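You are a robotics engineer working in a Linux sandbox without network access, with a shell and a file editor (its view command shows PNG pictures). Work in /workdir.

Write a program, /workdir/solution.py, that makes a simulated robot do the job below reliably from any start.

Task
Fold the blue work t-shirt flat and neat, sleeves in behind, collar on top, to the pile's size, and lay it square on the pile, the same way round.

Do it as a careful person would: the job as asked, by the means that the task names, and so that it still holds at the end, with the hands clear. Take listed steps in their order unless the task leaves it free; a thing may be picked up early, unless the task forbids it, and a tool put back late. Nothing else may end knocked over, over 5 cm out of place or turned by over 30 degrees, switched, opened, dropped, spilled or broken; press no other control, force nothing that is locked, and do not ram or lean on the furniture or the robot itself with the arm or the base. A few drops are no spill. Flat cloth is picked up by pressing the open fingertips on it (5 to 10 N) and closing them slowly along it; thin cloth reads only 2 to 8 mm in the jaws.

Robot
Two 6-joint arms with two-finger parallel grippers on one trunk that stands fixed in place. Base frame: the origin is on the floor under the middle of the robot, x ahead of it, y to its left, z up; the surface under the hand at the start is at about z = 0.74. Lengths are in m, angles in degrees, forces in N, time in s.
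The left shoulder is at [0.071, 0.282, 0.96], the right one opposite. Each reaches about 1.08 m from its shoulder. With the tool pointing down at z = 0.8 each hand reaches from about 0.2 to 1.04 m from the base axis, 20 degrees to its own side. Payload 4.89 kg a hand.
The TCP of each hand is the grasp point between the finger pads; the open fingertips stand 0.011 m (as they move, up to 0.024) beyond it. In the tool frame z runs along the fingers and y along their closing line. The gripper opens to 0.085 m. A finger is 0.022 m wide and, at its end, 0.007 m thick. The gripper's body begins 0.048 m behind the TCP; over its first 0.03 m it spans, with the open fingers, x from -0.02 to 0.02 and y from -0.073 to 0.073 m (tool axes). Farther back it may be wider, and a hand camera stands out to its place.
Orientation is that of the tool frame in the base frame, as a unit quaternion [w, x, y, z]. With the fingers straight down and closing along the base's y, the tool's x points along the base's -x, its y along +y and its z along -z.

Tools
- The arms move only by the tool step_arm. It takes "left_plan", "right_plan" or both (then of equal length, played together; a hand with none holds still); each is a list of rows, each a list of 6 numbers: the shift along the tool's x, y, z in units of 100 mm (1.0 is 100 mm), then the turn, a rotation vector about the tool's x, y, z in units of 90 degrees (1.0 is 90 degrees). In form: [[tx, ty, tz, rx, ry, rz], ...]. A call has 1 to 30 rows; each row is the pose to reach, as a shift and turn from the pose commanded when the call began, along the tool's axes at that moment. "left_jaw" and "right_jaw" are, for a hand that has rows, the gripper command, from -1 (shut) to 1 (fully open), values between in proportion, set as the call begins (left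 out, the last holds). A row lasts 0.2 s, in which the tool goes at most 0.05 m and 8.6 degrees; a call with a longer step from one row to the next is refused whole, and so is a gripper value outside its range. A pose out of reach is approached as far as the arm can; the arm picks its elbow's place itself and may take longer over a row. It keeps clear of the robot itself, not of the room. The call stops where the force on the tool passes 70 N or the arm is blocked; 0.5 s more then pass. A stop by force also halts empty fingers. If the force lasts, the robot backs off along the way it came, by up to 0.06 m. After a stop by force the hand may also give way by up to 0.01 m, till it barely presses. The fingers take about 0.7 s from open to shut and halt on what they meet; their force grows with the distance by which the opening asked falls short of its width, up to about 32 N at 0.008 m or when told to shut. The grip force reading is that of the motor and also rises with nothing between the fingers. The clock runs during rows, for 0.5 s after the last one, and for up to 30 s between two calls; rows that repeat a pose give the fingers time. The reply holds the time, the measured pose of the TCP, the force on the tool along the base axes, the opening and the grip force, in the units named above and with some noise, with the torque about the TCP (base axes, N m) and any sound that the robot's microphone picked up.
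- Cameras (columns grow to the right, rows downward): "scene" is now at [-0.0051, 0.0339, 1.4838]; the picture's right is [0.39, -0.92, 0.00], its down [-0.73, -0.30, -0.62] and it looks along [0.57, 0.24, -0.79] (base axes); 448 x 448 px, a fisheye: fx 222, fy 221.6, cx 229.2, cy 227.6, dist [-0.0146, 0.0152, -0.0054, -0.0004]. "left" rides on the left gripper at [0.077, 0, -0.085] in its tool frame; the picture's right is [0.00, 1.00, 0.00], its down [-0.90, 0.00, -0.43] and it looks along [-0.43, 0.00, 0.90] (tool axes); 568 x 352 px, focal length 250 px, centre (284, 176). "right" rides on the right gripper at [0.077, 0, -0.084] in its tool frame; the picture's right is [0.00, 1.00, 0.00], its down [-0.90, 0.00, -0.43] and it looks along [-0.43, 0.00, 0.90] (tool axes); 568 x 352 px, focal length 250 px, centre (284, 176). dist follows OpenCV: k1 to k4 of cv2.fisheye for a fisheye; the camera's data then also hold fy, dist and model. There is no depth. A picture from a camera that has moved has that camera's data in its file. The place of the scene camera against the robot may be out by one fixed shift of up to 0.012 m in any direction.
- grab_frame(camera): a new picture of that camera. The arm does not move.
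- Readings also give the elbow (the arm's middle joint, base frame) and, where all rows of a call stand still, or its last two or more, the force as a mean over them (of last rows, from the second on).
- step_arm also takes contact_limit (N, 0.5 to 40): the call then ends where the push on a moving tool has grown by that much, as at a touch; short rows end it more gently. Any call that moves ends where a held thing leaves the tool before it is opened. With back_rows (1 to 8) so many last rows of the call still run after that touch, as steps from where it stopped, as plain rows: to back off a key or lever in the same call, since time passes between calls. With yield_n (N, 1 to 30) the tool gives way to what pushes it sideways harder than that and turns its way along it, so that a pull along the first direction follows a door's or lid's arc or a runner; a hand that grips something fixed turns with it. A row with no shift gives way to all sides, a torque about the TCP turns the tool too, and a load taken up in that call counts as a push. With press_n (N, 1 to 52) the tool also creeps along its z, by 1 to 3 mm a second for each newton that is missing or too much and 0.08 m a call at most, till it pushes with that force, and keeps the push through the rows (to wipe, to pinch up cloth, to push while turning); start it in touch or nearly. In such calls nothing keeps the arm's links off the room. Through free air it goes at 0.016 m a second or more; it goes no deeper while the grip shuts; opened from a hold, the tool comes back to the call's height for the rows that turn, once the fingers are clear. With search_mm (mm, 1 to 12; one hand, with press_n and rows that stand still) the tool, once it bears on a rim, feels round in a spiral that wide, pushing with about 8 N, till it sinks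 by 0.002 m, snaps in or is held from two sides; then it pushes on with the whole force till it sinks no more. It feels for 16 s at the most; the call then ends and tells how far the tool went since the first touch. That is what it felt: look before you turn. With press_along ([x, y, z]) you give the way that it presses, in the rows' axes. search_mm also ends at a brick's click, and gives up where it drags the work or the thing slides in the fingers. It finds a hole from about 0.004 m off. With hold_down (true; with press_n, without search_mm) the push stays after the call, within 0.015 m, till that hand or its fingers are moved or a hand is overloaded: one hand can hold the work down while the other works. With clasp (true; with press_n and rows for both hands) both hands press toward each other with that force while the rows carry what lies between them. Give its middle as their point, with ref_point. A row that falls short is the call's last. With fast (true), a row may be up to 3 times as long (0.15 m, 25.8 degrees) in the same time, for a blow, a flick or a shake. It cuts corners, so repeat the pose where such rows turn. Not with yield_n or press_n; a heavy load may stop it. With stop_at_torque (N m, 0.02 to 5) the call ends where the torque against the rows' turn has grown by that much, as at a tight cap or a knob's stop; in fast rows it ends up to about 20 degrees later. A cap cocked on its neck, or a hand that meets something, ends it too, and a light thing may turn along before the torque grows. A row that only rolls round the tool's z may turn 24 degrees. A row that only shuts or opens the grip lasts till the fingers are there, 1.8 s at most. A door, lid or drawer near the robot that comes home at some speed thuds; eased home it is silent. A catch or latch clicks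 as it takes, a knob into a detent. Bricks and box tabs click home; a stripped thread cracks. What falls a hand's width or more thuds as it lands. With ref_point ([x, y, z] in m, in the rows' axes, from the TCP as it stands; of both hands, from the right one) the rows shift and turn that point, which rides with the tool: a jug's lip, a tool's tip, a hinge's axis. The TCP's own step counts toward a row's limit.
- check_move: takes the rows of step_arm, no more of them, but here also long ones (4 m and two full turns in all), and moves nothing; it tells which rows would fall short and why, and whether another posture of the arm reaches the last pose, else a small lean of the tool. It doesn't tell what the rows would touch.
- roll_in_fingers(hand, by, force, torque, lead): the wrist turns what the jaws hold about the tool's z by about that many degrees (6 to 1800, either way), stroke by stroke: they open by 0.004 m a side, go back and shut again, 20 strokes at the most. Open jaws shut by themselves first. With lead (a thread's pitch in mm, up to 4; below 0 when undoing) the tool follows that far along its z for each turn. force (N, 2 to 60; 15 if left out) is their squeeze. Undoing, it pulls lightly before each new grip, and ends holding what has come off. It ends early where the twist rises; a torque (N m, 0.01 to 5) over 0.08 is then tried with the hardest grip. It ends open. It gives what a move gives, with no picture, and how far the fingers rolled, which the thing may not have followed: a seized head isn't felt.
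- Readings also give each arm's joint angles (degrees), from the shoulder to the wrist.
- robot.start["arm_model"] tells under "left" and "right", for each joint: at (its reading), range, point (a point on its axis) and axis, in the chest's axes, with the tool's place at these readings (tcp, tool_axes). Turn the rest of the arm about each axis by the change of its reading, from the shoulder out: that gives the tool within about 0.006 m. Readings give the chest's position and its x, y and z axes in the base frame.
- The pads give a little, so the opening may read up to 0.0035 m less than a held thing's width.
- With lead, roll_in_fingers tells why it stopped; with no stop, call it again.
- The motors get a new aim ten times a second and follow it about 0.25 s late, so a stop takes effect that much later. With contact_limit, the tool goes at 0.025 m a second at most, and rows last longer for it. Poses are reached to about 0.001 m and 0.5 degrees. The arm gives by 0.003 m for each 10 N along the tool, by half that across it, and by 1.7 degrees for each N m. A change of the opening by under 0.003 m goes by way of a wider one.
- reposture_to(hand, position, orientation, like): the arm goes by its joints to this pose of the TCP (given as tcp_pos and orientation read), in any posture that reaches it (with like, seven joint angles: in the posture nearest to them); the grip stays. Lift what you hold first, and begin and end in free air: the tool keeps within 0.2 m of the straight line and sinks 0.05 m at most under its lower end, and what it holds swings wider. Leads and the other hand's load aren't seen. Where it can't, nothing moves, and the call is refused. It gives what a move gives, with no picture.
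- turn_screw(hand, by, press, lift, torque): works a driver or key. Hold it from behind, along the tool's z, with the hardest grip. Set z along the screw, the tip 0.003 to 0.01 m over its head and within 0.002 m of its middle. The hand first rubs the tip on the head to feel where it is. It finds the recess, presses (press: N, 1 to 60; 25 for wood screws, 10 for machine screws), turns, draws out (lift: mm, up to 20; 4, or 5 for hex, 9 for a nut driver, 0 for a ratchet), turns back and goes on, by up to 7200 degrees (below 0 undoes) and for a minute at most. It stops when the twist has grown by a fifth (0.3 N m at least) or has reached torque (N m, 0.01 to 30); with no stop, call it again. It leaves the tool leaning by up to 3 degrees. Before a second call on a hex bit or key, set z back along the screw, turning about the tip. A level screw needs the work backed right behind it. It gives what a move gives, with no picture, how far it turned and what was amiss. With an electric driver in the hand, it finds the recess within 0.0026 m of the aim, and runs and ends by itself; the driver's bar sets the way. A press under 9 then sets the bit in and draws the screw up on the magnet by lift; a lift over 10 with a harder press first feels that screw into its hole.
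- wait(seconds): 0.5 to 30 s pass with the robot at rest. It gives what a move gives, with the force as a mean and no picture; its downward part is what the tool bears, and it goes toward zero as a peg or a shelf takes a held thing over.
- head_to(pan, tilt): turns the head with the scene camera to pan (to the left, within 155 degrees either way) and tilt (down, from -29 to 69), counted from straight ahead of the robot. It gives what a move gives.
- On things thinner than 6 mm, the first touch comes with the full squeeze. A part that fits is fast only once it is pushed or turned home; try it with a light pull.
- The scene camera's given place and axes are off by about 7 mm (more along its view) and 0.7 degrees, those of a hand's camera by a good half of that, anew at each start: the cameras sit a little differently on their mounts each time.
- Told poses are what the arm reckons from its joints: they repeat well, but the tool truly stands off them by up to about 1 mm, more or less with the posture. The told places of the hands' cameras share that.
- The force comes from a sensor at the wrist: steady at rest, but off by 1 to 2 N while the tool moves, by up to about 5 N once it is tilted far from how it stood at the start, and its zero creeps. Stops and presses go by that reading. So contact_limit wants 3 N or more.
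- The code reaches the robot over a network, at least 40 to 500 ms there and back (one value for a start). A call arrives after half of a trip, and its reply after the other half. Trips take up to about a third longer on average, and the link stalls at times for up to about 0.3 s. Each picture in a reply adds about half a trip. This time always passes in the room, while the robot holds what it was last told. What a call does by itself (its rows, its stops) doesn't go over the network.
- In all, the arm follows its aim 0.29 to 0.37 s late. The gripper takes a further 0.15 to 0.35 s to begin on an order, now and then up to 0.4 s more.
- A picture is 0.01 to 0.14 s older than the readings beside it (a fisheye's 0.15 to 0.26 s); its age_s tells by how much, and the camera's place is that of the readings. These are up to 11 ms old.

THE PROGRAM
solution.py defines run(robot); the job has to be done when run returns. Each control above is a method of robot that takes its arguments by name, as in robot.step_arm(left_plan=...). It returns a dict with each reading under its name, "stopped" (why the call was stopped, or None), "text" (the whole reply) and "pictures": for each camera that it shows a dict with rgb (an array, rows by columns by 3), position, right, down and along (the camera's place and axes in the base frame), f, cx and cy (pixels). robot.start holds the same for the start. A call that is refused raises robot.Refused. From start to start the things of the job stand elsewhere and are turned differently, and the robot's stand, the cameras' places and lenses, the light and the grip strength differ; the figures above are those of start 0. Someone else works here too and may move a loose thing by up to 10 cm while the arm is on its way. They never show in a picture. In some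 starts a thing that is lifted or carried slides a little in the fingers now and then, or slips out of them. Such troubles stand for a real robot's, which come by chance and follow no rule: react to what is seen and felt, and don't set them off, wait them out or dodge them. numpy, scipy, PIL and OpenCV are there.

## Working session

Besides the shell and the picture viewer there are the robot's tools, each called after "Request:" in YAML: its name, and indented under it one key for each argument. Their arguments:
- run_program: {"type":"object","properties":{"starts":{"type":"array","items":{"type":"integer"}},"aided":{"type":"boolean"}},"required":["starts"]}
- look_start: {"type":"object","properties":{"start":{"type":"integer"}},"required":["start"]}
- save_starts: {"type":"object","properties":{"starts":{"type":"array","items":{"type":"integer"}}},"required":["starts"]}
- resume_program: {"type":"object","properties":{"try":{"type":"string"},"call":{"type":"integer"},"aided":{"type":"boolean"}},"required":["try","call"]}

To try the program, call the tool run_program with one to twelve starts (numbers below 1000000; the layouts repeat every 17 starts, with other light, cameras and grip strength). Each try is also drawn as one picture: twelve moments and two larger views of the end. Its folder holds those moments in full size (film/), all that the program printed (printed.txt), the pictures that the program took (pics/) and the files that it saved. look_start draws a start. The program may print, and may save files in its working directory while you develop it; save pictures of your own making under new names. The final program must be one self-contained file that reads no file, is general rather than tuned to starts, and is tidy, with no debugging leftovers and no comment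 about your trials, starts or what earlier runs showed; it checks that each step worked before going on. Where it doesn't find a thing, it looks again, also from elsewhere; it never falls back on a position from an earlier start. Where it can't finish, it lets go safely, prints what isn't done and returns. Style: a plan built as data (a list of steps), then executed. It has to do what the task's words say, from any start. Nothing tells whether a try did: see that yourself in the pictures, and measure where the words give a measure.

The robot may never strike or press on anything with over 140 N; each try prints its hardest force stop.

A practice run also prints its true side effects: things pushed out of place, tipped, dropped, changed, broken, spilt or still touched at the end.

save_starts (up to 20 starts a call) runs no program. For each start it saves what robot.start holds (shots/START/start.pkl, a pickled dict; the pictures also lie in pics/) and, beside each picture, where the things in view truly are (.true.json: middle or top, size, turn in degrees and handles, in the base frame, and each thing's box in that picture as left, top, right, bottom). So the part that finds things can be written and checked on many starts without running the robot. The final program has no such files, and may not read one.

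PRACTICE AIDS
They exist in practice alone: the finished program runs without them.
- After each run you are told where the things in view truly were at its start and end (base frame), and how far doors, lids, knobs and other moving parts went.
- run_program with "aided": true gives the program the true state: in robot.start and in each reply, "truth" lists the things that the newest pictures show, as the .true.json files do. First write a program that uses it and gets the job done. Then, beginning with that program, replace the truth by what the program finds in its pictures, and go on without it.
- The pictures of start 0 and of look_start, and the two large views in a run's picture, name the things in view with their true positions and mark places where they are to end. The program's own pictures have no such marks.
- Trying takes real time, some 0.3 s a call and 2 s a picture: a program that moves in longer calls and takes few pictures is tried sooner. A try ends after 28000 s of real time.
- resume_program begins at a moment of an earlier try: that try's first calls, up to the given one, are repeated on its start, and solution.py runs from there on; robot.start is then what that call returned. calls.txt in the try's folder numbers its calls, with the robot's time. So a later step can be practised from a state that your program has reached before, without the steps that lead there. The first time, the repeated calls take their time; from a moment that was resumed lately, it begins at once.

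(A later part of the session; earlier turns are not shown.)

```bash
cd /workdir; cat dev/job.py
```

```text
# ---------------------------------------------------------------- skills
SHIRT_LENGTH = 0.66
SHIRT_WIDTH = 0.47
SLEEVE_SPAN = 0.67
LOW = 0.038
PRESS = 5.5
EMPTY = 0.0005
TRIES = 3
HEM_MISFIT = 0.017
PRINT_DEPTH = 0.184
PRINT_WIDTH = 0.14
LANDING_WRIST = (0.0, 0.212)
Spot = namedtuple("Spot", "xy closing opening least tilt", defaults=(0.04, 0.001, 0))
BOTH_LAYERS = {"opening": 0.055, "least": 0.003}


class Job:
    """What is known about the work, and the skills that the steps share."""

    def __init__(self, robot):
        self.robot, self.arms = robot, Arms(robot)
        self.table = self.pile = self.rim = self.view = self.collar = None
        self.mount_errors = {"scene": [], "left": [], "right": []}
        for name, camera in robot.start["pictures"].items():
            self.corrected(name, camera)
        self.free_end = (-1, -0.2)
        self.pile_top = TABLE_Z + 0.04
        self.pile_shift, self.pile_turn = np.zeros(2), 0.0
        self.holding, self.newest = set(), "left"
        self.lies = "in a heap"
        self.doubted = np.zeros(2)
        self.misses = 0
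        self.tolerance = 1.0

    def corrected(self, name, camera):
        """The camera's data, with its place set right by all that the fingertips have told of it so far."""
        errors = self.mount_errors[name]
        error = mount_error(camera) if name in HANDS and self.arms.width(name) > FULL_OPEN - 0.001 else None
        if error is not None:
            errors.append(error)
        axes = np.array([camera["right"], camera["down"], camera["along"]])
        return {**camera, "position": camera["position"] + np.median(errors or [np.zeros(3)], axis=0) @ axes}

    def picture(self, camera, z=TABLE_Z + 0.005):
        table = self.table
        balls = [ball for hand in HANDS if hand != camera for ball in zip(*arm_shape(hand, self.arms.aim[hand])[:2])]
        self.view = View([self.corrected(camera, self.robot.grab_frame(camera=camera)["pictures"][camera])],
                         (table.near - 0.1, table.right - 0.1), (table.far + 0.06, table.left + 0.06), z, balls)
        return self.view

    def look(self, hand, xy, height=0.5, z=TABLE_Z + 0.005):
        """A view round xy from this hand's camera; the other hand steps aside if it is free."""
        place = np.asarray(xy) - [0.16 * height, 0]
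        excess = max(np.linalg.norm(place - arm_base(hand)[:2]) - (0.9 - 0.55 * height), 0)
        out = outward(hand, place)
        ways = {hand: pose(place - excess * out, TABLE_Z + height, 0, np.degrees(np.arctan2(excess, height)) * out)}
        if OTHER[hand] not in self.holding:
            ways[OTHER[hand]] = rest_pose(OTHER[hand])
        self.arms.go({h: [p] for h, p in ways.items()}, 0.6, {hand: FULL_OPEN}, rest=1, fast=True)
        return self.picture(hand, z)

    def loose_cloth(self):
        return self.view.blobs(self.view.cloth & ~self.view.area(self.pile.corners(0.03)), 0.012)

    def shirt(self):
        """The shirt's outline in the newest view or, where that does not show it, in a view from high above."""
        if not self.loose_cloth():
            for hand in sorted(set(HANDS) - self.holding)[:1]:
                self.look(hand, (self.table.near + 0.35, self.lane() - 0.1), 0.55)
        if not self.loose_cloth():
            raise Missed("the shirt is not in view")
        return self.view.outline(self.loose_cloth()[0])

    def look_at_pile(self):
        return self.look("right", self.pile.origin, 0.5, self.pile_top - 0.016)

    def track_pile(self):
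        """Finds the pile again near the place where it is expected."""
        self.pile, misfit = find_again(self.look_at_pile(), self.pile, self.rim)
        self.robot.note("PILE", self.pile.origin, self.pile.angle, misfit)  #DEV
        if misfit > 0.011:
            raise Missed("the pile is not where it was")

    def pile_edge(self):
        return self.pile.corners()[:, 1].max()

    def lane(self):
        """The y of the free stretch of table where the shirt is spread."""
        return min((self.pile_edge() + self.table.left) / 2, self.pile_edge() + 0.4)

    def check_unmoved(self, hand, spot):
        """Looks from close by whether the loose shirt still lies at the spot as it was seen."""
        seen, now = self.view, self.picture(hand, self.view.z)
        near = (np.linalg.norm(now.xy - spot, axis=-1) < 0.08) & (self.table.inside(now.xy) > 0.04)
        changed = ndimage.binary_erosion(near & now.seen & seen.seen & (now.cloth != seen.cloth), iterations=5).any()
        if changed and np.linalg.norm(spot - self.doubted) > 0.015:
            self.doubted = spot
            raise Missed("the shirt has moved")

    def pinch(self, spots, strict=3.0, turn=0.0, surface=TABLE_Z, together=False):
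        """Presses the open fingertips on the cloth at each hand's spot and shuts them; from wider after a miss."""
        arms = self.arms
        openings = {hand: min(spot.opening + 0.012 * (self.misses % TRIES), FULL_OPEN) for hand, spot in spots.items()}
        spots = {hand: spot._replace(opening=openings[hand]) for hand, spot in spots.items()}
        grasps = choose_grasps(self.table, spots, surface + 0.003, arms.aim, strict, turn)
        arms.go({hand: [backed(p, 0.1)] for hand, p in grasps.items()}, 0.55, openings, fast=True)
        if not self.holding:
            self.check_unmoved(min(spots), spots[min(spots)].xy)
        arms.go({hand: [moved(p, z=p[2] + 0.015)] for hand, p in grasps.items()}, rest=2)
        idle = {hand: arms.force(hand)[2] for hand in grasps}
        for _ in range(6):
            arms.go({hand: [p] for hand, p in grasps.items()}, 0.04)
            excess = {hand: arms.force(hand)[2] - idle[hand] - PRESS for hand in grasps}
            if all(-3 < value < 2 for value in excess.values()):
                break
            for hand, value in excess.items():
                grasps[hand][2] += min(GIVE * value, 0.006)
        for hands in [list(grasps)] if together else [[hand] for hand in grasps]:
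            arms.grip(hands, 0, press_n=float(max(PRESS + np.mean([idle[hand] for hand in hands]), 1)))
        self.holding |= set(grasps)
        shut = {hand: arms.aim[hand] for hand in grasps}
        arms.go({hand: [moved(p, z=p[2] + 0.025)] for hand, p in shut.items()})
        if any(arms.width(hand) < spot.least for hand, spot in spots.items()):
            arms.go({hand: [moved(p, z=p[2] + 0.008)] for hand, p in shut.items()})
            self.release(grasps)
            self.misses += 1
            raise Missed("the fingers hold too little cloth")
        self.misses, self.newest = 0, min(spots)

    def release(self, hands, opening=0.04):
        """Those of the hands that hold cloth open and draw back from it."""
        clear = {hand: backed(self.arms.aim[hand], 0.06) for hand in hands if hand in self.holding}
        if clear:
            self.arms.grip(clear, opening)
            self.holding = self.holding - set(clear)
            self.arms.go({hand: [p, moved(p, z=p[2] + 0.03)] for hand, p in clear.items()}, 0.16)

    def held_line(self):
        """The middle between the hands, the heading square to their line, and their distance."""
        left, right = (self.arms.aim[hand][:2] for hand in HANDS)
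        return (left + right) / 2, wrap(heading(left - right) - 90), np.linalg.norm(left - right)

    def holds(self, stop, lean):
        """The hands' poses at a stop of (middle, heading, distance, height)."""
        middle, angle, width, height = stop
        return {hand: pose(Frame(middle, angle).at(0, SIDE[hand] * width / 2), TABLE_Z + height,
                           self.arms.aim[hand][3] + angle - self.held_line()[1], lean) for hand in HANDS}

    def rigid_holds(self, stop, pitch):
        """Poses at a stop that keep the pinched fold straight: the hands only pitch about it, as little as they can
        beyond the given angle."""
        forward, pitches, tries = direction(stop[1]), np.arange(-10, 101, 5), {}
        for hand, p in self.holds(stop, (0, 0)).items():
            held = moved(self.arms.aim[hand], p, p[2], p[3] - self.arms.aim[hand][3])
            tries[hand] = np.array([swung(held, angle * forward) for angle in pitches])
        grid = {"left": tries["left"][:, None], "right": tries["right"][None]}
        costs = sum(self.table.strain(hand, grid[hand], grid[OTHER[hand]], 0.015) for hand in HANDS)
        costs = costs + 2e-6 * (np.abs(pitches - pitch) + np.abs(pitches - pitch)[:, None])
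        return {hand: tries[hand][pick] for hand, pick in zip(HANDS, np.unravel_index(costs.argmin(), costs.shape))}

    def convey(self, holds, **options):
        """Both hands take the cloth through these pairs of poses."""
        self.arms.go({hand: [pair[hand] for pair in holds] for hand in HANDS}, **options)
        if min(self.arms.width(hand) for hand in HANDS) < EMPTY:
            raise Trouble("the cloth slipped from the fingers")

    def carry(self, stops, lean=(0.0, 0.0), **options):
        """Takes the cloth through the stops, with as much of the lean as the arms have room for at the last one."""
        def strain(part):
            ends = self.holds(stops[-1], np.multiply(lean, part))
            return sum(self.table.strain(hand, ends[hand], ends[OTHER[hand]], 0.01) for hand in HANDS) - 0.01 * part

        lean = np.multiply(lean, min(np.linspace(0, 1, 5), key=strain))
        self.convey([self.holds(stop, lean) for stop in stops], **options)

    def shake(self):
        tops = {hand: self.arms.aim[hand] for hand in self.holding}
        if self.arms.play({hand: [moved(p, z=p[2] - 0.14), p] * 4 + [p] for hand, p in tops.items()}, fast=True):
            raise Trouble("the cloth slipped from the fingers")

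    def tighten(self, pull, most):
        """Parts the hands till the cloth between them pulls so much harder, but by so far at most."""
        arms = self.arms
        apart = np.r_[direction(self.held_line()[1] + 90), 0, 0, 0, 0]
        slack = None
        for _ in range(20):
            tension, width = (arms.force("right") - arms.force("left")) @ apart[:3] / 2, self.held_line()[2]
            slack = min(tension, 1.0) if slack is None else slack
            if tension - slack > pull or width > most - 0.004:
                break
            step = min(0.008 + 0.012 * (slack + pull - tension), 0.05, most - width)
            arms.go({hand: [arms.aim[hand] + SIDE[hand] * step / 2 * apart] for hand in HANDS})
        return self.held_line()[2]


def rest_pose(hand):
    return pose((0.45, 0.45 * SIDE[hand]), TABLE_Z + 0.4)


def farthest_x(y, width, reach):
    """How far ahead both hands get when they stand so far apart round y."""
    return min(arm_base(hand)[0] + np.sqrt(reach ** 2 - (y + SIDE[hand] * width / 2 - arm_base(hand)[1]) ** 2)
               for hand in HANDS)


# ---------------------------------------------------------------- the pile
def survey(job):
    arms = job.arms
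    over = job.held_line()[0]
    for pan in (0, -25, 25):
        job.robot.head_to(pan=pan + heading(over), tilt=48)
        job.table = arms.table = find_table(job.robot.grab_frame(camera="scene")["pictures"]["scene"], over)
        job.pile = find_pile(job.picture("scene", job.pile_top)) or find_pile(job.picture("right", job.pile_top))
        for _ in range(3):
            if job.pile is not None:
                expected, job.pile = job.pile, find_pile(job.look_at_pile())
                if job.pile is not None and np.linalg.norm(job.pile.origin - expected.origin) < 0.06:
                    return
    raise Missed("the pile is not in view")


def touch_pile(job, height):
    """Lowers the open fingertips from this height onto the middle of the pile."""
    job.arms.go({"right": [pose(job.pile.origin, height)]}, 0.5, rest=2, fast=True)
    way_down = [pose(job.pile.origin, z) for z in np.arange(height, TABLE_Z + 0.02, -0.004)]
    if not job.arms.play({"right": way_down}, contact_limit=4):
        raise Missed("the pile is not under the hand")


def measure_pile(job):
    survey(job)
    touch_pile(job, TABLE_Z + 0.135)
    job.pile_top = job.arms.aim["right"][2] - tip_reach(FULL_OPEN) + 0.002
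    job.robot.note("TOP", job.pile_top)  #DEV
    job.pile = find_pile(job.look_at_pile())
    if job.pile is None:
        raise Missed("the pile is not in view")
    job.rim = find_rim(job.view, job.pile)


def check_edges(job):
    job.table = refine_table(job.picture("right", TABLE_Z), job.table)
    view = job.look("left", (max(job.table.near + 0.08, 0.45), job.table.left - 0.4), 0.45, TABLE_Z)
    job.table = job.arms.table = refine_table(view, job.table)


def first_fold_x(table):
    return max(table.near + 0.295, 0.77)


def handy_shift(table, pile):
    """The least shift and turn of the pile that bring it, and the work beside it, within reach of the two hands."""
    shifts = np.stack(np.meshgrid(*[np.arange(-0.32, 0.321, 0.01)] * 2), -1).reshape(-1, 2) @ pile.axes
    turns = np.array([0, 5, 10, 15, 20])
    turned = [Frame(pile.origin, pile.angle + turn, pile.size) for turn in turns]
    corners = np.array([frame.corners() + shifts[:, None] for frame in turned])
    wrist = np.array([frame.at(*LANDING_WRIST) + shifts for frame in turned])
    edge = corners[..., 1].max(-1)
    cross_fold = np.dstack([np.full(edge.shape, first_fold_x(table) - 0.07), edge + 0.345])
    elbow_room = np.linalg.norm(corners.mean(2) - arm_base("right")[:2], axis=-1)
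    bounds = Table(table.near - 0.06, table.far, table.right - 0.035, table.left)
    lacks = [np.linalg.norm(wrist - arm_base("left")[:2], axis=-1) - 0.8,
             np.linalg.norm(cross_fold - arm_base("right")[:2], axis=-1) - 0.93,
             0.53 - elbow_room, 0.35 * (0.58 - elbow_room), 0.8 - (table.left - edge), -2 * bounds.inside(corners).min(-1)]
    costs = 300 * np.sum(np.maximum(lacks, 0) ** 2, 0) + np.abs(shifts @ pile.axes.T).sum(1) + 0.015 * turns[:, None]
    turn, shift = np.unravel_index(costs.argmin(), costs.shape)
    return shifts[shift], turns[turn]


def note_pile_move(job, shift, way_off):
    """Takes the hand off the pile, which it was meant to shift by so much, and adds up how far that has gone."""
    before, job.pile = job.pile, Frame(job.pile.origin + shift, job.pile.angle, job.pile.size)
    try:
        for p in way_off:
            job.arms.go({"right": [p]})
        job.track_pile()
    finally:
        job.pile_shift += job.pile.origin - before.origin
        job.pile_turn += job.pile.angle - before.angle


def slide_pile(job, shift, turn):
    """Draws the pile along with the open fingertips pressed lightly on its top."""
    arms, middle = job.arms, job.pile.origin
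    touch_pile(job, job.pile_top + 0.04)
    arms.play({"right": [moved(arms.aim["right"], middle + shift * part, turn=turn * part)
                         for part in np.linspace(-0.2, 1, 24).clip(0)]}, press_n=8.0)
    note_pile_move(job, shift, [moved(arms.aim["right"], z=job.pile_top + 0.06)])


def make_room(job):
    if np.linalg.norm(handy_shift(job.table, job.pile)[0]) > 0.025:
< truncated lines 295-399 >
...ich trails on its side of the diagonal."""
    job.picture("scene")
    hand = "left" if find_tip(job.shirt(), (-1, 0)).origin[1] > job.held_line()[0][1] else "right"
    hand = min(set(HANDS) - job.holding, default=hand)
    job.release([hand], 0.05)
    for aside in (0.45, -0.6):
        toward = (-1, aside * SIDE[hand])
        job.look(hand, find_tip(job.shirt(), toward).at(0.04), 0.33)
        tip = find_tip(job.shirt(), toward)
        job.pinch({hand: Spot(tip.at(0.016), tip.angle + 90)}, 0.3)
        spread(job, 3.0, SLEEVE_SPAN + 0.02)
        job.release([hand])
        if look_at_hem(job, hand)[1] < HEM_MISFIT:
            return job.release([OTHER[hand]])
    raise Trouble("the hem does not come to lie open")


def take_hem(job):
    hem, misfit, width = look_at_hem(job, "left")
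    if misfit > HEM_MISFIT:
        raise Trouble("the hem does not lie open")
    job.pinch({hand: Spot(hem.at(hem.extent(job.shirt(), 0, across)[0] + 0.016, across), hem.angle + 90)
               for hand, across in (("left", width / 2 - 0.026), ("right", 0.026 - width / 2))}, together=True)
    middle, _, width = job.held_line()
    job.carry([(middle + [0.08, 0], 0, width + 0.025, 0.25)])


def lay_face_up(job):
    width = job.held_line()[2]
    y = max(job.pile_edge() + 0.08, -0.1) + width / 2
    first = min(job.table.far - 0.14, farthest_x(y, width, 0.925))
    last = max(first - SHIRT_LENGTH, 0.32)
    top = SHIRT_LENGTH + 0.06
    job.carry([((first, y), 0, width, top)], rest=3)
    job.carry([((last, y), 0, width, top - (first - last) - 0.02)])
    job.release(["left"])
    job.arms.go({"right": [np.r_[job.arms.aim["right"][:4], 0, 35]]})


# ---------------------------------------------------------------- folding
def strip_widths(job):
    """How far apart the side folds are at the hem and at the shoulders, which widen a little on the way to the pile."""
    return job.pile.size[1] + np.array(V['taper'])


def take_shoulder(job):
    hem = job.arms.aim["right"]
    job.look("left", (hem[0] + 0.45, hem[1] + 0.15), 0.45)
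    outline = job.shirt()
    neck = find_collar(job.view, outline, 0, 0.18)
    if neck is None:
        raise Trouble("the shirt does not lie face up with its collar open")
    across = 0.014 - strip_widths(job)[1] / 2
    spot = neck.at(neck.extent(outline, 0, across)[1] - 0.02, across)
    job.pinch({"left": Spot(spot, neck.angle + 90, 0.035)}, turn=90)


def lay_sideways(job, lean=0):
    """The hands hold one fold line; laid down sideways, the shirt comes to lie on that side's sleeve."""
    def stop(x, width, height):
        return (x, hem_y + width / 2), 0, width, height

    middle, angle, _ = job.held_line()
    loose, top = SHIRT_LENGTH - 0.065, (SLEEVE_SPAN + job.pile.size[1]) / 2 + 0.01
    end, hem_y = first_fold_x(job.table), max(job.pile_edge() + 0.036, -0.25)
    job.carry([((middle + stop(0.45, loose, 0)[0]) / 2, angle * 0.8, loose, 0.3), stop(0.42, loose, top)], rest=3)
    taut = job.tighten(V['pull'], SHIRT_LENGTH + 0.01)
    job.carry([stop(end - top - 0.005, taut, top)], rest=2)
    job.carry([stop(end - 0.07, taut, 0.055), stop(end, taut, LOW)], (-lean, 0))
    job.carry([stop(end, loose, LOW)], (-lean, 0))


def move_in_on_hem(job):
    job.release(["right"])
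    corner = job.arms.aim["left"][:2] - [0, SHIRT_LENGTH - 0.065]
    job.look("right", corner - [0.06, -0.05], 0.25)
    across = (SHIRT_WIDTH - strip_widths(job)[0]) / 2 - V['hem']
    line = Frame(corner, heading((across, SHIRT_LENGTH)))
    hem = line.extent(job.shirt(), 0, across)[0] + 0.018
    job.pinch({"right": Spot(line.at(hem, across), line.angle + 90, **BOTH_LAYERS)})


def fold_first_side(job):
    lay_sideways(job, V['lean1'])
    job.release(HANDS, 0.025)


def strip_frame(job):
    """Looks at the shirt as it lies sideways. The frame runs along the folded far edge, from the collar's tips."""
    job.look("left", (first_fold_x(job.table) - 0.15, job.lane()), 0.52, TABLE_Z + 0.008)
    outline = job.shirt()
    frame = Frame(outline.mean(0), 90)
    ends = np.percentile(frame.local(outline)[:, 0], [0, 100]) + [0.08, -0.12]
    along = np.linspace(*ends, 20)
    slope, offset = np.polyfit(along, [frame.extent(outline, 1, at)[0] for at in along], 1)
    frame = Frame(frame.at(0, offset), 90 + np.degrees(np.arctan(slope)))
    return Frame(frame.at(frame.local(outline)[:, 0].max()), frame.angle), outline


def take_second_side(job):
    strip, outline = strip_frame(job)
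    hem, shoulder = (strip.at(strip.extent(outline, 0, across)[end] + inward, across)
                     for end, inward, across in zip((0, 1), (0.018, -0.02), strip_widths(job) - 0.005))
    job.pinch({"left": Spot(shoulder, strip.angle + 90), "right": Spot(hem, strip.angle + 90, **BOTH_LAYERS)})


def fold_second_side(job):
    """The fold line is lifted over the body till its sleeve hangs free, and laid back down on the sleeve."""
    middle, angle, span = job.held_line()
    line = Frame(middle, angle)
    lean, end = 35 * line.axes[0], -0.009
    job.carry([(line.at(0.025), angle, span, 0.075)], rest=2)
    width = job.tighten(V['pull'], SHIRT_LENGTH)
    job.carry([(line.at(0.095), angle, width, 0.19), (line.at(V['over']), angle, width, 0.23)], speed=0.2, rest=2)
    job.carry([(line.at(along), angle, width, height) for along, height in (V['mid'], (0.07, 0.056), (end, LOW))],
              lean, speed=0.2)
    job.carry([(line.at(end), angle, span + 0.01, LOW)], lean)
    job.release(HANDS, 0.025)


def take_cross_fold(job):
    """Pinches deep, through the body and the folded sides behind it, so that these stay in while the shirt hangs."""
    job.track_pile()
    strip, outline = strip_frame(job)
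    widths = np.array([np.ptp(strip.extent(outline, 1, at)) for at in np.linspace(-0.6, -0.08, 27)])
    job.robot.note("STRIP", widths.min(), widths.max())  #DEV
    if np.abs(widths - job.pile.size[1]).max() > 0.035:
        raise Trouble("the sides are not folded in evenly")
    along = -V['long'] - job.pile.size[0]
    far, near = strip.extent(outline, 1, along) + [V['ir'], -V['il']]
    job.pinch({"left": Spot(strip.at(along, near), strip.angle, FULL_OPEN, 0.005, tilt=35),
               "right": Spot(strip.at(along, far), strip.angle, FULL_OPEN, 0.005)}, turn=-90, together=True)


def lay_on_pile(job):
    """Both halves hang from the cross fold; drawn over the pile from its collar end, the hem half goes underneath."""
    def between(first, last, count):
        return [tuple(a + (np.asarray(b) - a) * k / count for a, b in zip(first, last)) for k in range(1, count + 1)]

    middle, angle, width = job.held_line()
    pile, base, width = job.pile, job.pile_top - TABLE_Z, width + V['add']
    half, top = pile.size[0] / 2, base + pile.size[0] + 0.03
    beyond_reach = max(np.linalg.norm(pile.at(*LANDING_WRIST) - arm_base("left")[:2]) - 0.815, 0)
    lifted = middle, angle, width, 0.12
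    hanging = (min(middle[0], 0.68) - 0.02, middle[1] - 0.02), angle, width, top
    aside = V['aside'] + (V['ir'] - V['il']) / 2
    over = pile.at(half + V['far'] - 1.5 * beyond_reach, aside), pile.angle, width, top
    landed = pile.at(V['end'] - half, aside), pile.angle, width, base + LOW + 0.004
    way_out = [job.rigid_holds(stop, 0) for stop in [lifted, *between(lifted, hanging, 2)]]
    way_out += [job.rigid_holds(stop, pitch) for stop, pitch in zip(between(hanging, over, 4), (10, 20, 30, 35))]
    way_down = [job.rigid_holds(stop, 35) for stop in between(over, landed, 4)]
    job.robot.note("TILT", np.round(beyond_reach, 3), *[np.round(p[3:]) for pair in (job.arms.aim, way_out[2], way_out[-1], way_down[-1]) for p in pair.values()])  #DEV
    job.lies = "on the pile"
    job.convey(way_out, speed=0.2, rest=5)
    job.convey(way_down, speed=0.2)
    job.release(HANDS)


def look_at_folded(job):
    return job.look("right", job.pile.origin, 0.45, job.pile_top + 0.015)


def inspect(job):
    found = faults(look_at_folded(job), job.pile)
    job.robot.note("FINAL", *[round(float(v), 2) for v in found.values()])  #DEV
    job.robot.grab_frame(camera="scene")  #DEV
    if max(found.values()) > job.tolerance:
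        job.tolerance += 0.1
        raise Trouble(max(found, key=found.get))


# ---------------------------------------------------------------- starting over
def put_down(job):
    """Lays the shirt down beside the pile, with the point that was held last at its right end."""
    arms = job.arms
    job.holding = {hand for hand in job.holding if EMPTY < arms.width(hand) < 0.02}
    job.free_end = (-0.3, -1) if job.holding else (-1, 0.5)
    if len(job.holding) == 2:
        job.release([OTHER[job.newest]])
    for hand in job.holding:
        job.lies = "in a heap"
        arms.go({OTHER[hand]: [rest_pose(OTHER[hand])]}, jaws={OTHER[hand]: FULL_OPEN})
        x, y, held = np.clip(job.table.near + 0.24, 0.55, 0.78), job.pile_edge() + 0.12, arms.aim[hand]
        stops = [(*np.clip(held[:2], (0.45, -0.3), (0.7, 0.2)), 0.7), (min(x, 0.72), min(y + 0.3, 0.1), 0.82),
                 (x, min(y + 0.4, 0.22), 0.45), (x, y, 0.05)]
        arms.go({hand: [pose(stop, TABLE_Z + stop[2], held[3]) for stop in stops]})
        job.release([hand], 0.05)
    arms.go({hand: [moved(p, z=max(p[2], TABLE_Z + 0.2)), rest_pose(hand)] for hand, p in arms.aim.items()},
            jaws=dict.fromkeys(HANDS, FULL_OPEN))


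def look_for_collar(job):
    job.look("left", (job.table.near + 0.35, job.lane()), 0.55)
    if job.lies == "on the pile" and not job.loose_cloth():
        job.track_pile()
        view, pile = look_at_folded(job), job.pile
        collar = find_collar(view, view.outline(view.blobs(view.cloth)[0]), pile.angle)
        job.collar = collar or Frame(pile.at(pile.size[0] / 2), pile.angle)
    else:
        outline = job.shirt()
        job.collar = None if job.lies == "in a heap" else find_collar(job.view, outline, 45)
    job.arms.go({hand: [rest_pose(hand)] for hand in HANDS}, 0.6, fast=True)


def hand_over(job):
    """Whatever point the left hand holds, the one that hangs lowest is a true corner."""
    take_lowest(job, "left")
    spread(job, 2.0, 0.7)
    job.release(["left"], 0.05)


def take_collar(job):
    """The shirt is lifted by its left shoulder, so that its right hem corner hangs lowest."""
    spot = job.collar.at(-0.037, 0.085)
    on_pile = np.all(np.abs(job.pile.local(spot)) < job.pile.size / 2)
    job.pinch({"left": Spot(spot, job.collar.angle + 90, 0.025)}, 0.3, surface=job.pile_top if on_pile else TABLE_Z)


def spread_from_collar(job):
    take_lowest(job, "left")
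    if spread(job, 3.0, 0.74) < 0.62:
        raise Trouble("the hands do not hold a shoulder and the opposite hem corner")


def take_free_hem_corner(job):
    toward = (-1, -0.45)
    job.picture("scene")
    job.release(["left"], 0.05)
    job.look("left", find_tip(job.shirt(), toward).at(0.04), 0.33)
    tip = find_tip(job.shirt(), toward)
    hem = heading(tip.origin - job.arms.aim["right"][:2])
    job.pinch({"left": Spot(tip.at(0.026), hem)}, 1.0, turn=wrap(90 - hem))


def shake_out_by_hem(job):
    middle = (max(job.table.near + 0.04, 0.5), job.lane() - 0.1)
    job.carry([(*job.held_line()[:2], 0.35, 0.3), (middle, 0, 0.35, SHIRT_LENGTH + 0.2)], rest=2)
    job.shake()
    if not -0.11 < job.tighten(2.0, SHIRT_WIDTH + 0.04) - SHIRT_WIDTH < 0.025:
        raise Trouble("the hands do not hold the two hem corners")
    job.shake()
    job.robot.grab_frame(camera="scene")  #DEV


def lay_hem_open(job):
    """Lets the collar end sink onto the table and lays the hem out in front of it."""
    y, width = job.lane() - 0.07, job.held_line()[2]
    first, last = min(job.table.far - 0.18, farthest_x(y, width, 0.925)), max(job.table.near + 0.08, 0.42)
    job.carry([((first, y), 0, width, SHIRT_LENGTH + 0.06)], rest=3)
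    job.carry([((first - 0.04, y), 0, width, first - last), ((last, y), 0, width, LOW)])
    job.release(HANDS)


# ---------------------------------------------------------------- the plan
BEGIN = [
    ("find the table and measure the pile", measure_pile),
    ("look at the table's edges", check_edges),
]
LIFT = [
    ("let the shirt hang out", hang),
    ("bring the pile within reach of both hands", make_room),
]
PICK_UP = [("pinch a corner of the shirt", take_corner), *LIFT]
SPREAD = [
    ("spread the shirt by its diagonal", spread_diagonal),
    ("spread the shirt by its sleeves", spread_by_sleeves),
]
OPEN_HEAP = PICK_UP + SPREAD
OPEN_TANGLE = [*PICK_UP, ("hand the shirt over by its lowest tip", hand_over), *SPREAD]
OPEN_FOLDS = [
    ("pinch the shoulder by the collar", take_collar),
    *LIFT,
    ("spread the shirt from its collar", spread_from_collar),
    ("pinch the free hem corner", take_free_hem_corner),
    ("shake the shirt out by its hem", shake_out_by_hem),
    ("lay the hem open", lay_hem_open),
]
FOLD = [
    ("pinch the hem at both corners", take_hem),
    ("lay the shirt out face up", lay_face_up),
    ("pinch the shoulder on the first fold line", take_shoulder),
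    ("turn the shirt sideways", lay_sideways),
    ("pinch the hem on the first fold line", move_in_on_hem),
    ("fold the first side in behind", fold_first_side),
    ("pinch the second fold line", take_second_side),
    ("fold the second side in behind", fold_second_side),
    ("pinch the cross fold", take_cross_fold),
    ("fold the shirt onto the pile", lay_on_pile),
    ("check the folded shirt", inspect),
]
LET_GO = [("let go and clear the hands", put_down)]
TAKE_STOCK = [*LET_GO, ("see how the shirt lies", look_for_collar)]
CLEAR_UP = [("push the pile back to its place", restore_pile)]
ROUNDS = 10
LAST_ROUND_S = 1500


def attempt(job, name, step):
    """Runs one step, again where it merely missed, and tells whether it worked."""
    for _ in range(TRIES):
        try:
            mark(job, name)  #DEV
            step(job)
            return True
        except (Trouble, job.robot.Refused) as trouble:
            print(f"Could not {name}: {trouble}")
            job.robot.grab_frame(camera="scene")  #DEV
            if not isinstance(trouble, Missed):
                break
    return False


def execute(job, plan):
    """Runs the steps in their order and returns the names of those that are not done."""
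    for index, (name, step) in enumerate(plan):
        if not attempt(job, name, step):
            return [name for name, _ in plan[index:]]
    return []


def run(robot):
    robot = Spy(robot)  #DEV
    job = Job(robot)
    if RESUME: return resumed(job)  #DEV
    undone = execute(job, BEGIN + OPEN_HEAP + FOLD)
    for _ in range(ROUNDS - 1):
        if undone and job.rim is not None and job.arms.now["time"] < LAST_ROUND_S and not execute(job, TAKE_STOCK):
            undone = execute(job, (OPEN_FOLDS if job.collar else OPEN_TANGLE) + FOLD)
    for plan in (LET_GO, CLEAR_UP, LET_GO):
        undone += execute(job, plan)
    print("Not done: " + "; ".join(undone) if undone else "The shirt lies folded on the pile.")
```

```bash
cd /workdir; sed -n 290,402p dev/job.py
```

```text
    note_pile_move(job, shift, [moved(arms.aim["right"], z=job.pile_top + 0.06)])


def make_room(job):
    if np.linalg.norm(handy_shift(job.table, job.pile)[0]) > 0.025:
        job.track_pile()
        slide_pile(job, *handy_shift(job.table, job.pile))


def push_pile(job, axis, shift, turn):
    """Pushes the pile along one of its axes with the open fingertips, just over the table, and steers it round."""
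    def at_side(part, gap, height=0.016):
        way = np.sign(shift) * direction(pile.angle + 90 * axis + turn * part)
        place = pile.origin + shift * part * pile.axes[axis] - way * (pile.size[axis] / 2 + 0.013 + gap)
        return pose(place, TABLE_Z + height, wrap(pile.angle + 90 * axis, 180) + turn * part, (5 - 100 * gap) * way)

    pile, arms = job.pile, job.arms
    gaps = [gap for gap in (0.02, 0.03, 0.04) if job.table.ease("right", at_side(0, gap)) > 0]
    if not gaps or job.table.ease("right", at_side(1, 0)) < 0:
        raise Trouble("the pile's side is out of reach")
    gap = max(gaps)
    arms.go({"right": [at_side(0, gap, 0.15), at_side(0, gap, 0.03)]}, rest=2)
    way = [at_side(0, gap), at_side(0, gap / 2), *(at_side(part, 0) for part in np.linspace(0, 1, 12))]
    arms.play({"right": way}, contact_limit=20)
    part = np.clip((arms.aim["right"] - at_side(0, 0))[:2] @ pile.axes[axis] / shift, 0, 1)
    note_pile_move(job, part * shift * pile.axes[axis], [at_side(part, gap, 0.025), at_side(part, gap, 0.15)])


def restore_pile(job):
    for _ in range(8):
        way = -job.pile_shift @ job.pile.axes.T
        axis = np.abs(way).argmax()
        if abs(way[axis]) < 0.016:
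            return
        job.rim = find_rim(job.look_at_pile(), job.pile)
        push_pile(job, axis, way[axis], np.clip(-job.pile_turn, *80 * abs(way[axis]) * np.array([-1, 1])))
    raise Trouble("the pile is not back in its place")


# ---------------------------------------------------------------- opening the shirt out
def take_corner(job):
    job.picture("scene")
    job.look("left", find_tip(job.shirt(), job.free_end).at(0.04), 0.35)
    tip = find_tip(job.shirt(), job.free_end, 1.0)
    job.pinch({"left": Spot(tip.at(0.010), tip.angle + 90, 0.035)}, 1.0)


def trail(job, holder):
    """Where the lowest tip of the shirt that hangs from this hand comes down; the hand moves on along the first axis."""
    y = job.lane() - 0.2 if holder == "left" else min(job.lane() - 0.1, 0.1)
    return Frame((np.clip(job.table.near + 0.2, 0.55, 0.7), y), 90 * SIDE[holder])


def hang(job, holder="left"):
    """Lifts the shirt by one hand and shakes it loose."""
    held, over = job.arms.aim[holder], trail(job, holder).at(0.1)
    job.arms.go({holder: [pose(held, max(held[2], TABLE_Z + 0.3), held[3]), pose(over, TABLE_Z + 0.84, held[3])],
                 OTHER[holder]: [rest_pose(OTHER[holder])] * 2})
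    job.lies = "on the table"
    job.shake()


def take_lowest(job, holder):
    """Trails the hanging shirt over the table; the other hand pinches the tip that hung lowest."""
    if job.arms.aim[holder][2] < TABLE_Z + 0.8:
        hang(job, holder)
    taker, spin, way = OTHER[holder], job.arms.aim[holder][3], trail(job, holder)
    for lower in (0, 0.15, 0.3):
        job.arms.go({holder: [pose(way.at(along), TABLE_Z + height, spin)
                              for along, height in ((0, 0.84), (0.1, 0.74 - lower), (0.45, 0.41 - lower))],
                     taker: [rest_pose(taker)] * 3})
        job.look(taker, way.at(-0.02), 0.33)
        if job.loose_cloth():
            tip = find_tip(job.shirt(), -way.axes[0])
            if way.local(tip.origin)[0] < 0.15:
                return job.pinch({taker: Spot(tip.at(0.016), tip.angle + 90)}, 0.3)
        job.arms.go({taker: [rest_pose(taker)]})
    raise Trouble("the shirt does not hang out")


def spread(job, pull, most):
    """Pulls the cloth taut between the hands and draws it over the table, away from the robot."""
    y, width = job.lane(), np.clip(job.held_line()[2], 0.4, 0.6)
    first = max(job.table.near + 0.04, 0.38)
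    job.carry([((first + 0.1, y), 0, width, 0.45), ((first, y), 0, width, 0.6)], rest=2)
    width = job.tighten(pull, most)
    last = min(first + 0.56, job.table.far - 0.11, farthest_x(y, width, 1.0))
    job.carry([((last, y), 0, width, max(0.6 - (last - first), 0.06)), ((last, y), 0, width, 0.05)])
    return width


def spread_diagonal(job):
    """A hem corner and the opposite sleeve are the points that can be drawn farthest apart."""
    for holder, enough in (("left", 0.735), ("left", 0.735), ("right", 0.735), ("left", 0.7)):
        if holder in job.holding:
            if OTHER[holder] in job.holding:
                job.release([OTHER[holder]], 0.05)
            take_lowest(job, holder)
            if spread(job, 5.0, 0.75) > enough:
                return
    raise Trouble("the hands do not hold a hem corner and the opposite sleeve")


def look_at_hem(job, hand):
    job.look(hand, (max(job.table.near + 0.18, 0.52), job.lane()), 0.45)
    return find_hem(job.shirt())


def spread_by_sleeves(job):
    """The hand at the hem corner changes to the free sleeve, which trails on its side of the diagonal."""
    job.picture("scene")
    hand = "left" if find_tip(job.shirt(), (-1, 0)).origin[1] > job.held_line()[0][1] else "right"
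    hand = min(set(HANDS) - job.holding, default=hand)
```

```bash
cd /workdir; cat dev/core.py
```

```text
from collections import namedtuple

import numpy as np
import cv2
from scipy import ndimage
from scipy.spatial.transform import Rotation

HANDS = ("left", "right")
OTHER = {"left": "right", "right": "left"}
SIDE = {"left": 1.0, "right": -1.0}
DOWN = np.diag([-1.0, 1.0, -1.0])
UP = np.array([0.0, 0.0, 1.0])
FULL_OPEN = 0.085
GIVE = 0.0003
TABLE_Z = 0.74
MAST = np.array([-0.05, 0.0])
LEANS = np.array([(out, across) for out in range(-40, 111, 10) for across in range(-40, 41, 10)], float)


class Trouble(Exception):
    """A step did not work."""


class Missed(Trouble):
    """A step did not work, but it can simply be tried again."""


def unit(v):
    return np.asarray(v, float) / (np.linalg.norm(v, axis=-1, keepdims=True) + 1e-12)


def heading(v):
    return np.degrees(np.arctan2(v[1], v[0]))


def direction(degrees):
    return np.stack([np.cos(np.radians(degrees)), np.sin(np.radians(degrees))], -1)


def wrap(degrees, period=360.0):
    return (degrees + period / 2) % period - period / 2


# ---------------------------------------------------------------- arms
# A pose is [x, y, z, spin, lean_x, lean_y]: the downward tool is spun about the
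# vertical, then its tip leans along the lean vector (degrees).

def pose(xy, z, spin=0.0, lean=(0.0, 0.0)):
    return np.array([xy[0], xy[1], z, spin, lean[0], lean[1]], float)


def moved(p, xy=None, z=None, turn=0.0):
    """The pose p at another place, turned about the vertical."""
    lean = np.hypot(p[4], p[5]) * direction(heading(p[4:]) + turn)
    return pose(p if xy is None else xy, p[2] if z is None else z, p[3] + turn, lean)


def backed(p, distance):
    """The pose p drawn back along the tool."""
    return p - np.r_[distance * axes_of(p)[:, 2], 0, 0, 0]


def axes_of(poses):
    flat = np.reshape(poses, (-1, 6))
    zero = np.zeros(len(flat))
    lean = Rotation.from_rotvec(np.c_[flat[:, 5], -flat[:, 4], zero], degrees=True)
    spin = Rotation.from_rotvec(np.c_[zero, zero, flat[:, 3]], degrees=True)
    return (lean.as_matrix() @ spin.as_matrix() @ DOWN).reshape(np.shape(poses)[:-1] + (3, 3))


def pose_of(place, axes, spin):
    """The pose with these tool axes; its spin is counted near the given one."""
    lean = np.degrees(np.arccos(np.clip(-axes[2, 2], -1, 1))) * unit(axes[:2, 2])
    spun = DOWN @ axes_of(pose(place, 0, 0, lean)).T @ axes @ DOWN
    return pose(place, place[2], spin + wrap(heading(spun[:, 0]) - spin), lean)


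def swung(p, lean):
    """The pose p swung by this lean about the place where its shut fingertips met the table."""
    turn = axes_of(pose(p, 0, 0, lean)) @ DOWN
    return pose_of(p[:3] + tip_reach(0) * (turn @ UP - UP), turn @ axes_of(p), p[3])


def arm_base(hand):
    return np.array([0.06, 0.42 * SIDE[hand], 0.96])


def arm_shape(hand, poses):
    """Balls (middles, radii) that cover the arm, and how well the joints allow the poses."""
    side, base, axes = SIDE[hand], arm_base(hand), axes_of(poses)
    tcp, x, y, z = poses[..., :3], axes[..., 0], axes[..., 1], axes[..., 2]
    wrist3 = tcp - 0.242 * z
    out = wrist3 - base
    radius = np.hypot(out[..., 0], out[..., 1])
    turn = np.arctan2(out[..., 1], out[..., 0]) + side * np.arcsin(0.134 / np.maximum(radius, 0.134))
    ahead = np.stack([np.cos(turn), np.sin(turn), 0 * turn], -1)
    across = np.cross(UP, ahead)
    link = np.cross(z, across)
    wrist2 = wrist3 - 0.1 * unit(link)
    wrist1 = wrist2 + side * 0.127 * across
    far, high = np.sum((wrist2 - base) * ahead, -1), wrist2[..., 2] - base[2]
    span = np.hypot(far, high)
    rise = np.arctan2(high, far) + np.arccos(np.clip((span ** 2 + 0.425 ** 2 - 0.392 ** 2) / (0.85 * span), -1, 1))
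    elbow = base + 0.425 * (np.cos(rise)[..., None] * ahead + np.sin(rise)[..., None] * UP)
    inward = -side * 0.138 * across
    balls = [(base + inward + (elbow - base) * k / 4, 0.06) for k in range(5)]
    balls += [(elbow + (wrist1 - elbow) * k / 4, 0.055 if k in (0, 4) else 0.045) for k in range(5)]
    balls += [(wrist2, 0.055), (wrist3, 0.055), (tcp - 0.16 * z, 0.045), (tcp - 0.1 * z, 0.045),
              (tcp - 0.06 * z + 0.04 * y, 0.027), (tcp - 0.06 * z - 0.04 * y, 0.027),
              (tcp + 0.08 * x - 0.092 * z, 0.028), (tcp, 0.003)]
    middles, radii = np.stack([b[0] for b in balls], -2), np.array([b[1] for b in balls])
    roll = np.degrees(np.arccos(np.clip(-np.sum(unit(link) * x, -1), -1, 1)))
    own = ball_gap(middles[..., :5, :], radii[:5], middles[..., 12:, :], radii[12:])
    mast = np.min(np.linalg.norm(middles[..., :2] - MAST, axis=-1) - radii, axis=-1)
    ease = np.min([0.808 - span, span - 0.16, radius - 0.22, (166 - roll) / 100, own - 0.02, mast - 0.1,
                   np.linalg.norm(link, axis=-1) - 0.4], axis=0)
    return middles, radii, ease


def ball_gap(a, a_radii, b, b_radii):
    apart = np.sqrt(np.abs(np.sum(a * a, -1)[..., None] + np.sum(b * b, -1)[..., None, :] - 2 * a @ b.swapaxes(-1, -2)))
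    return np.min(apart - a_radii[:, None] - b_radii, axis=(-1, -2))


def arms_gap(poses):
    return ball_gap(*arm_shape("left", poses["left"])[:2], *arm_shape("right", poses["right"])[:2])


class Table:
    """The table top; walls stand along its far and left edges."""

    def __init__(self, near=0.0, far=2.0, right=-2.0, left=2.0):
        self.near, self.far, self.right, self.left = near, far, right, left

    def inside(self, xy):
        x, y = np.moveaxis(np.asarray(xy), -1, 0)[:2]
        return np.min([x - self.near, self.far - x, y - self.right, self.left - y], axis=0)

    def ease(self, hand, poses):
        """Positive where the arm reaches the poses, clear of the table, what lies on it and the walls."""
        middles, radii, ease = arm_shape(hand, poses)
        room = np.min([self.far - middles[..., 0], self.left - middles[..., 1],
                       middles[..., 2] - TABLE_Z - 0.06 * (np.arange(len(radii)) < 12)], axis=0) - radii
        return np.minimum(ease, room.min(-1))

    def strain(self, hand, poses, other, slack=0.0):
        """By how much the poses are out of reach or too near the room or the other arm."""
        gap = arms_gap({hand: poses, OTHER[hand]: other})
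        return np.maximum(slack / 4 - self.ease(hand, poses), 0) + np.maximum(0.03 + slack - gap, 0)

    def leaned(self, hand, path, other):
        """The path with as little and as even a lean added as keeps it free of strain."""
        out = outward(hand, path)
        frames = np.stack([out, out[:, ::-1] * [-1, 1]], 1)
        tries = np.repeat(path[:, None], len(LEANS), 1)
        tries[..., 4:] += LEANS @ frames
        costs = self.strain(hand, tries, other[:, None], 0.02)
        costs = 2e3 * costs + 1e6 * costs ** 2 + np.linalg.norm(LEANS, axis=1) / 10
        costs[-1] *= 8
        change = np.sum((LEANS[:, None] - LEANS) ** 2, -1) / 30
        total, links = np.where(np.any(LEANS, 1), np.inf, 0), []
        for cost in costs[1:]:
            links.append((total + change).argmin(1))
            total = (total + change).min(1) + cost
        picks = [total.argmin()]
        for link in links[::-1]:
            picks.insert(0, link[picks[0]])
        best = tries[np.arange(len(path)), picks]
        allowed = self.strain(hand, best, other, 0.01)
        for _ in range(6):
            trial = best.copy()
            trial[1:-1] = (path + ndimage.uniform_filter1d(best - path, 3, axis=0))[1:-1]
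            fine = self.strain(hand, trial, other, 0.01) <= allowed
            best[fine] = trial[fine]
        return best

    def trace(self, stops, moving):
        """Closely spaced poses through each hand's stops, leaned where needed, and the worst strain left."""
        marks = np.r_[0, np.cumsum(np.floor(row_counts(stops, 0.03, 10.0)) + 1)]
        paths = {hand: resample(stops[hand], marks, np.arange(marks[-1] + 1)) for hand in HANDS}
        for hand in [*moving] * len(moving):
            if self.strain(hand, paths[hand], paths[OTHER[hand]])[1:].any():
                paths[hand] = self.leaned(hand, paths[hand], paths[OTHER[hand]])
        strain = np.max([self.strain(hand, paths[hand], paths[OTHER[hand]]) for hand in moving], axis=0)
        return {hand: paths[hand] for hand in moving}, strain.max() - strain[0]


def outward(hand, poses):
    return unit(np.asarray(poses)[..., :2] - arm_base(hand)[:2])


class Arms:
    """Moves the hands along ways given in the base frame."""

    def __init__(self, robot):
        self.robot, self.now, self.table = robot, robot.start, Table()
        self.aim = {hand: self.measured(hand) for hand in HANDS}

    def measured(self, hand):
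        w, x, y, z = self.now[hand + "_orientation"]
        axes, place = Rotation.from_quat([x, y, z, w]).as_matrix(), self.now[hand + "_tcp_pos"]
        return pose_of(place, axes, heading(outward(hand, place)) + 10 * SIDE[hand])

    def commanded(self, hand, rows, press):
        """The pose that the robot aims at after these rows; the next call's rows count from it."""
        asked, reached = rows[-1], self.measured(hand)
        miss = np.abs(asked - reached)
        if self.now["stopped"] or miss[3:].max() > 4 or (miss[:3].max() > 0.01 and not press):
            return reached
        if press or (len(rows) > 2 and np.allclose(rows[-3], asked)):
            return np.r_[reached[:3] + GIVE * press * axes_of(asked)[:, 2], asked[3:]]
        return asked

    def force(self, hand):
        return np.array(self.now[hand + "_ft_force"])

    def width(self, hand):
        return self.now[hand + "_width"]

    def play(self, rows, jaws=None, **options):
        """Runs one pose a row. Returns why the arms stopped, or None."""
        for first in range(0, len(next(iter(rows.values()))), 30):
            call = dict(options)
            for hand, path in rows.items():
                part, axes = np.array(path[first:first + 30]), axes_of(self.aim[hand])
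                shifts = (part[:, :3] - self.aim[hand][:3]) @ axes * 10
                turns = Rotation.from_matrix(axes.T @ axes_of(part)).as_rotvec(degrees=True) / 90
                call[hand + "_plan"] = np.c_[shifts, turns].tolist()
                if jaws and hand in jaws:
                    call[hand + "_jaw"] = float(np.clip(2 * jaws[hand] / FULL_OPEN - 1, -1, 1))
            self.now = self.robot.step_arm(**call)
            for hand, path in rows.items():
                self.aim[hand] = self.commanded(hand, np.array(path[first:first + 30]), options.get("press_n", 0))
            if self.now["stopped"]:
                return self.now["stopped"]
        return None

    def trace(self, ways):
        count = len(next(iter(ways.values())))
        stops = {hand: np.array([self.aim[hand], *ways.get(hand, [self.aim[hand]] * count)]) for hand in HANDS}
        return self.table.trace(stops, sorted(ways, reverse=True))

    def go(self, ways, speed=0.24, jaws=None, rest=0, **options):
        """Moves each hand through its waypoints, the hands in step."""
        paths, strain = self.trace(ways)
        if strain > 0.008:
            raise Trouble("the arms find no free way")
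        marks = np.r_[0, np.cumsum(row_counts(paths, speed * 0.2, 20.0 if "fast" in options else 8.0))]
        at = np.r_[np.linspace(0, marks[-1], int(marks[-1]) + 2)[1:], [marks[-1]] * rest]
        rows = {hand: resample(path, marks, at) for hand, path in paths.items()}
        stopped = self.play(rows, jaws, **options)
        if stopped and "left the tool" in stopped and min(self.width(hand) for hand in ways) > 0.02:
            return self.go({hand: way[-1:] for hand, way in ways.items()}, speed, jaws, rest, **options)
        if stopped:
            raise Trouble(stopped)
        for hand, path in paths.items():
            if np.linalg.norm(path[-1, :3] - self.measured(hand)[:3]) > 0.02:
                raise Trouble(f"the {hand} hand fell short of its aim")

    def grip(self, hands, opening, rows=1, **options):
        self.play({hand: [self.aim[hand]] * rows for hand in hands}, dict.fromkeys(hands, opening), **options)


def row_counts(paths, step, turn):
    """How many rows each stretch of the paths takes."""
    steps = [np.diff(path, axis=0) for path in paths.values()]
    return np.max([np.maximum(np.linalg.norm(s[:, :3], axis=1) / step,
                              1.1 * np.linalg.norm(s[:, 3:], axis=1) / turn) for s in steps], axis=0)


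def resample(points, marks, at):
    return np.stack([np.interp(at, marks, column) for column in np.transpose(points)], -1)


def tip_reach(opening):
    """How far the fingertips stand beyond the TCP."""
    return 0.024 - 0.013 * (opening / FULL_OPEN) ** 2.6


def grasp_choices(table, hand, spot, z, strict, turn):
    """Poses that set both fingertips down at the spot and leave room for the turn to come; the cheapest first."""
    xy, closing, z = spot.xy, spot.closing, z + tip_reach(spot.opening)
    ahead = heading(outward(hand, xy))
    spin, tilt = (g.ravel() for g in np.meshgrid(ahead + wrap(closing + 90 + np.arange(0, 360, 10.0) - ahead),
                                                 [0, 10, 20, 28, 35, 40, -10, -20, -30, -40]))
    poses = np.c_[np.tile([xy[0], xy[1], z], (len(spin), 1)), spin, tilt[:, None] * direction(spin)]
    twist = np.maximum(np.abs(spin + 0.3 * turn - ahead), np.abs(spin + 0.7 * turn - ahead))
    cost = strict * np.abs(wrap(spin + 90 - closing, 180)) + np.abs(tilt - spot.tilt) + tilt ** 2 / 200 + 0.1 * twist
    cost[(table.ease(hand, poses) < 0) | (twist > 125)] = np.inf
    best = np.argsort(cost)[:60]
    return poses[best], cost[best]


def choose_grasps(table, spots, z, standing, strict=1.0, turn=0.0):
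    """A pose for each hand's spot on the level z, with the arms clear of each other."""
    found = {hand: grasp_choices(table, hand, spots[hand], z, strict, turn) if hand in spots
             else (standing[hand][None], np.zeros(1)) for hand in HANDS}
    (left, left_cost), (right, right_cost) = found["left"], found["right"]
    gap = arms_gap({"left": left[:, None], "right": right[None]})
    cost = np.where(gap > 0.034, left_cost[:, None] + right_cost + 500 * np.maximum(0.08 - gap, 0), np.inf)
    if not np.isfinite(cost.min()):
        raise Trouble("the cloth lies out of reach")
    picks = dict(zip(HANDS, np.unravel_index(cost.argmin(), cost.shape)))
    return {hand: found[hand][0][picks[hand]] for hand in spots}
```

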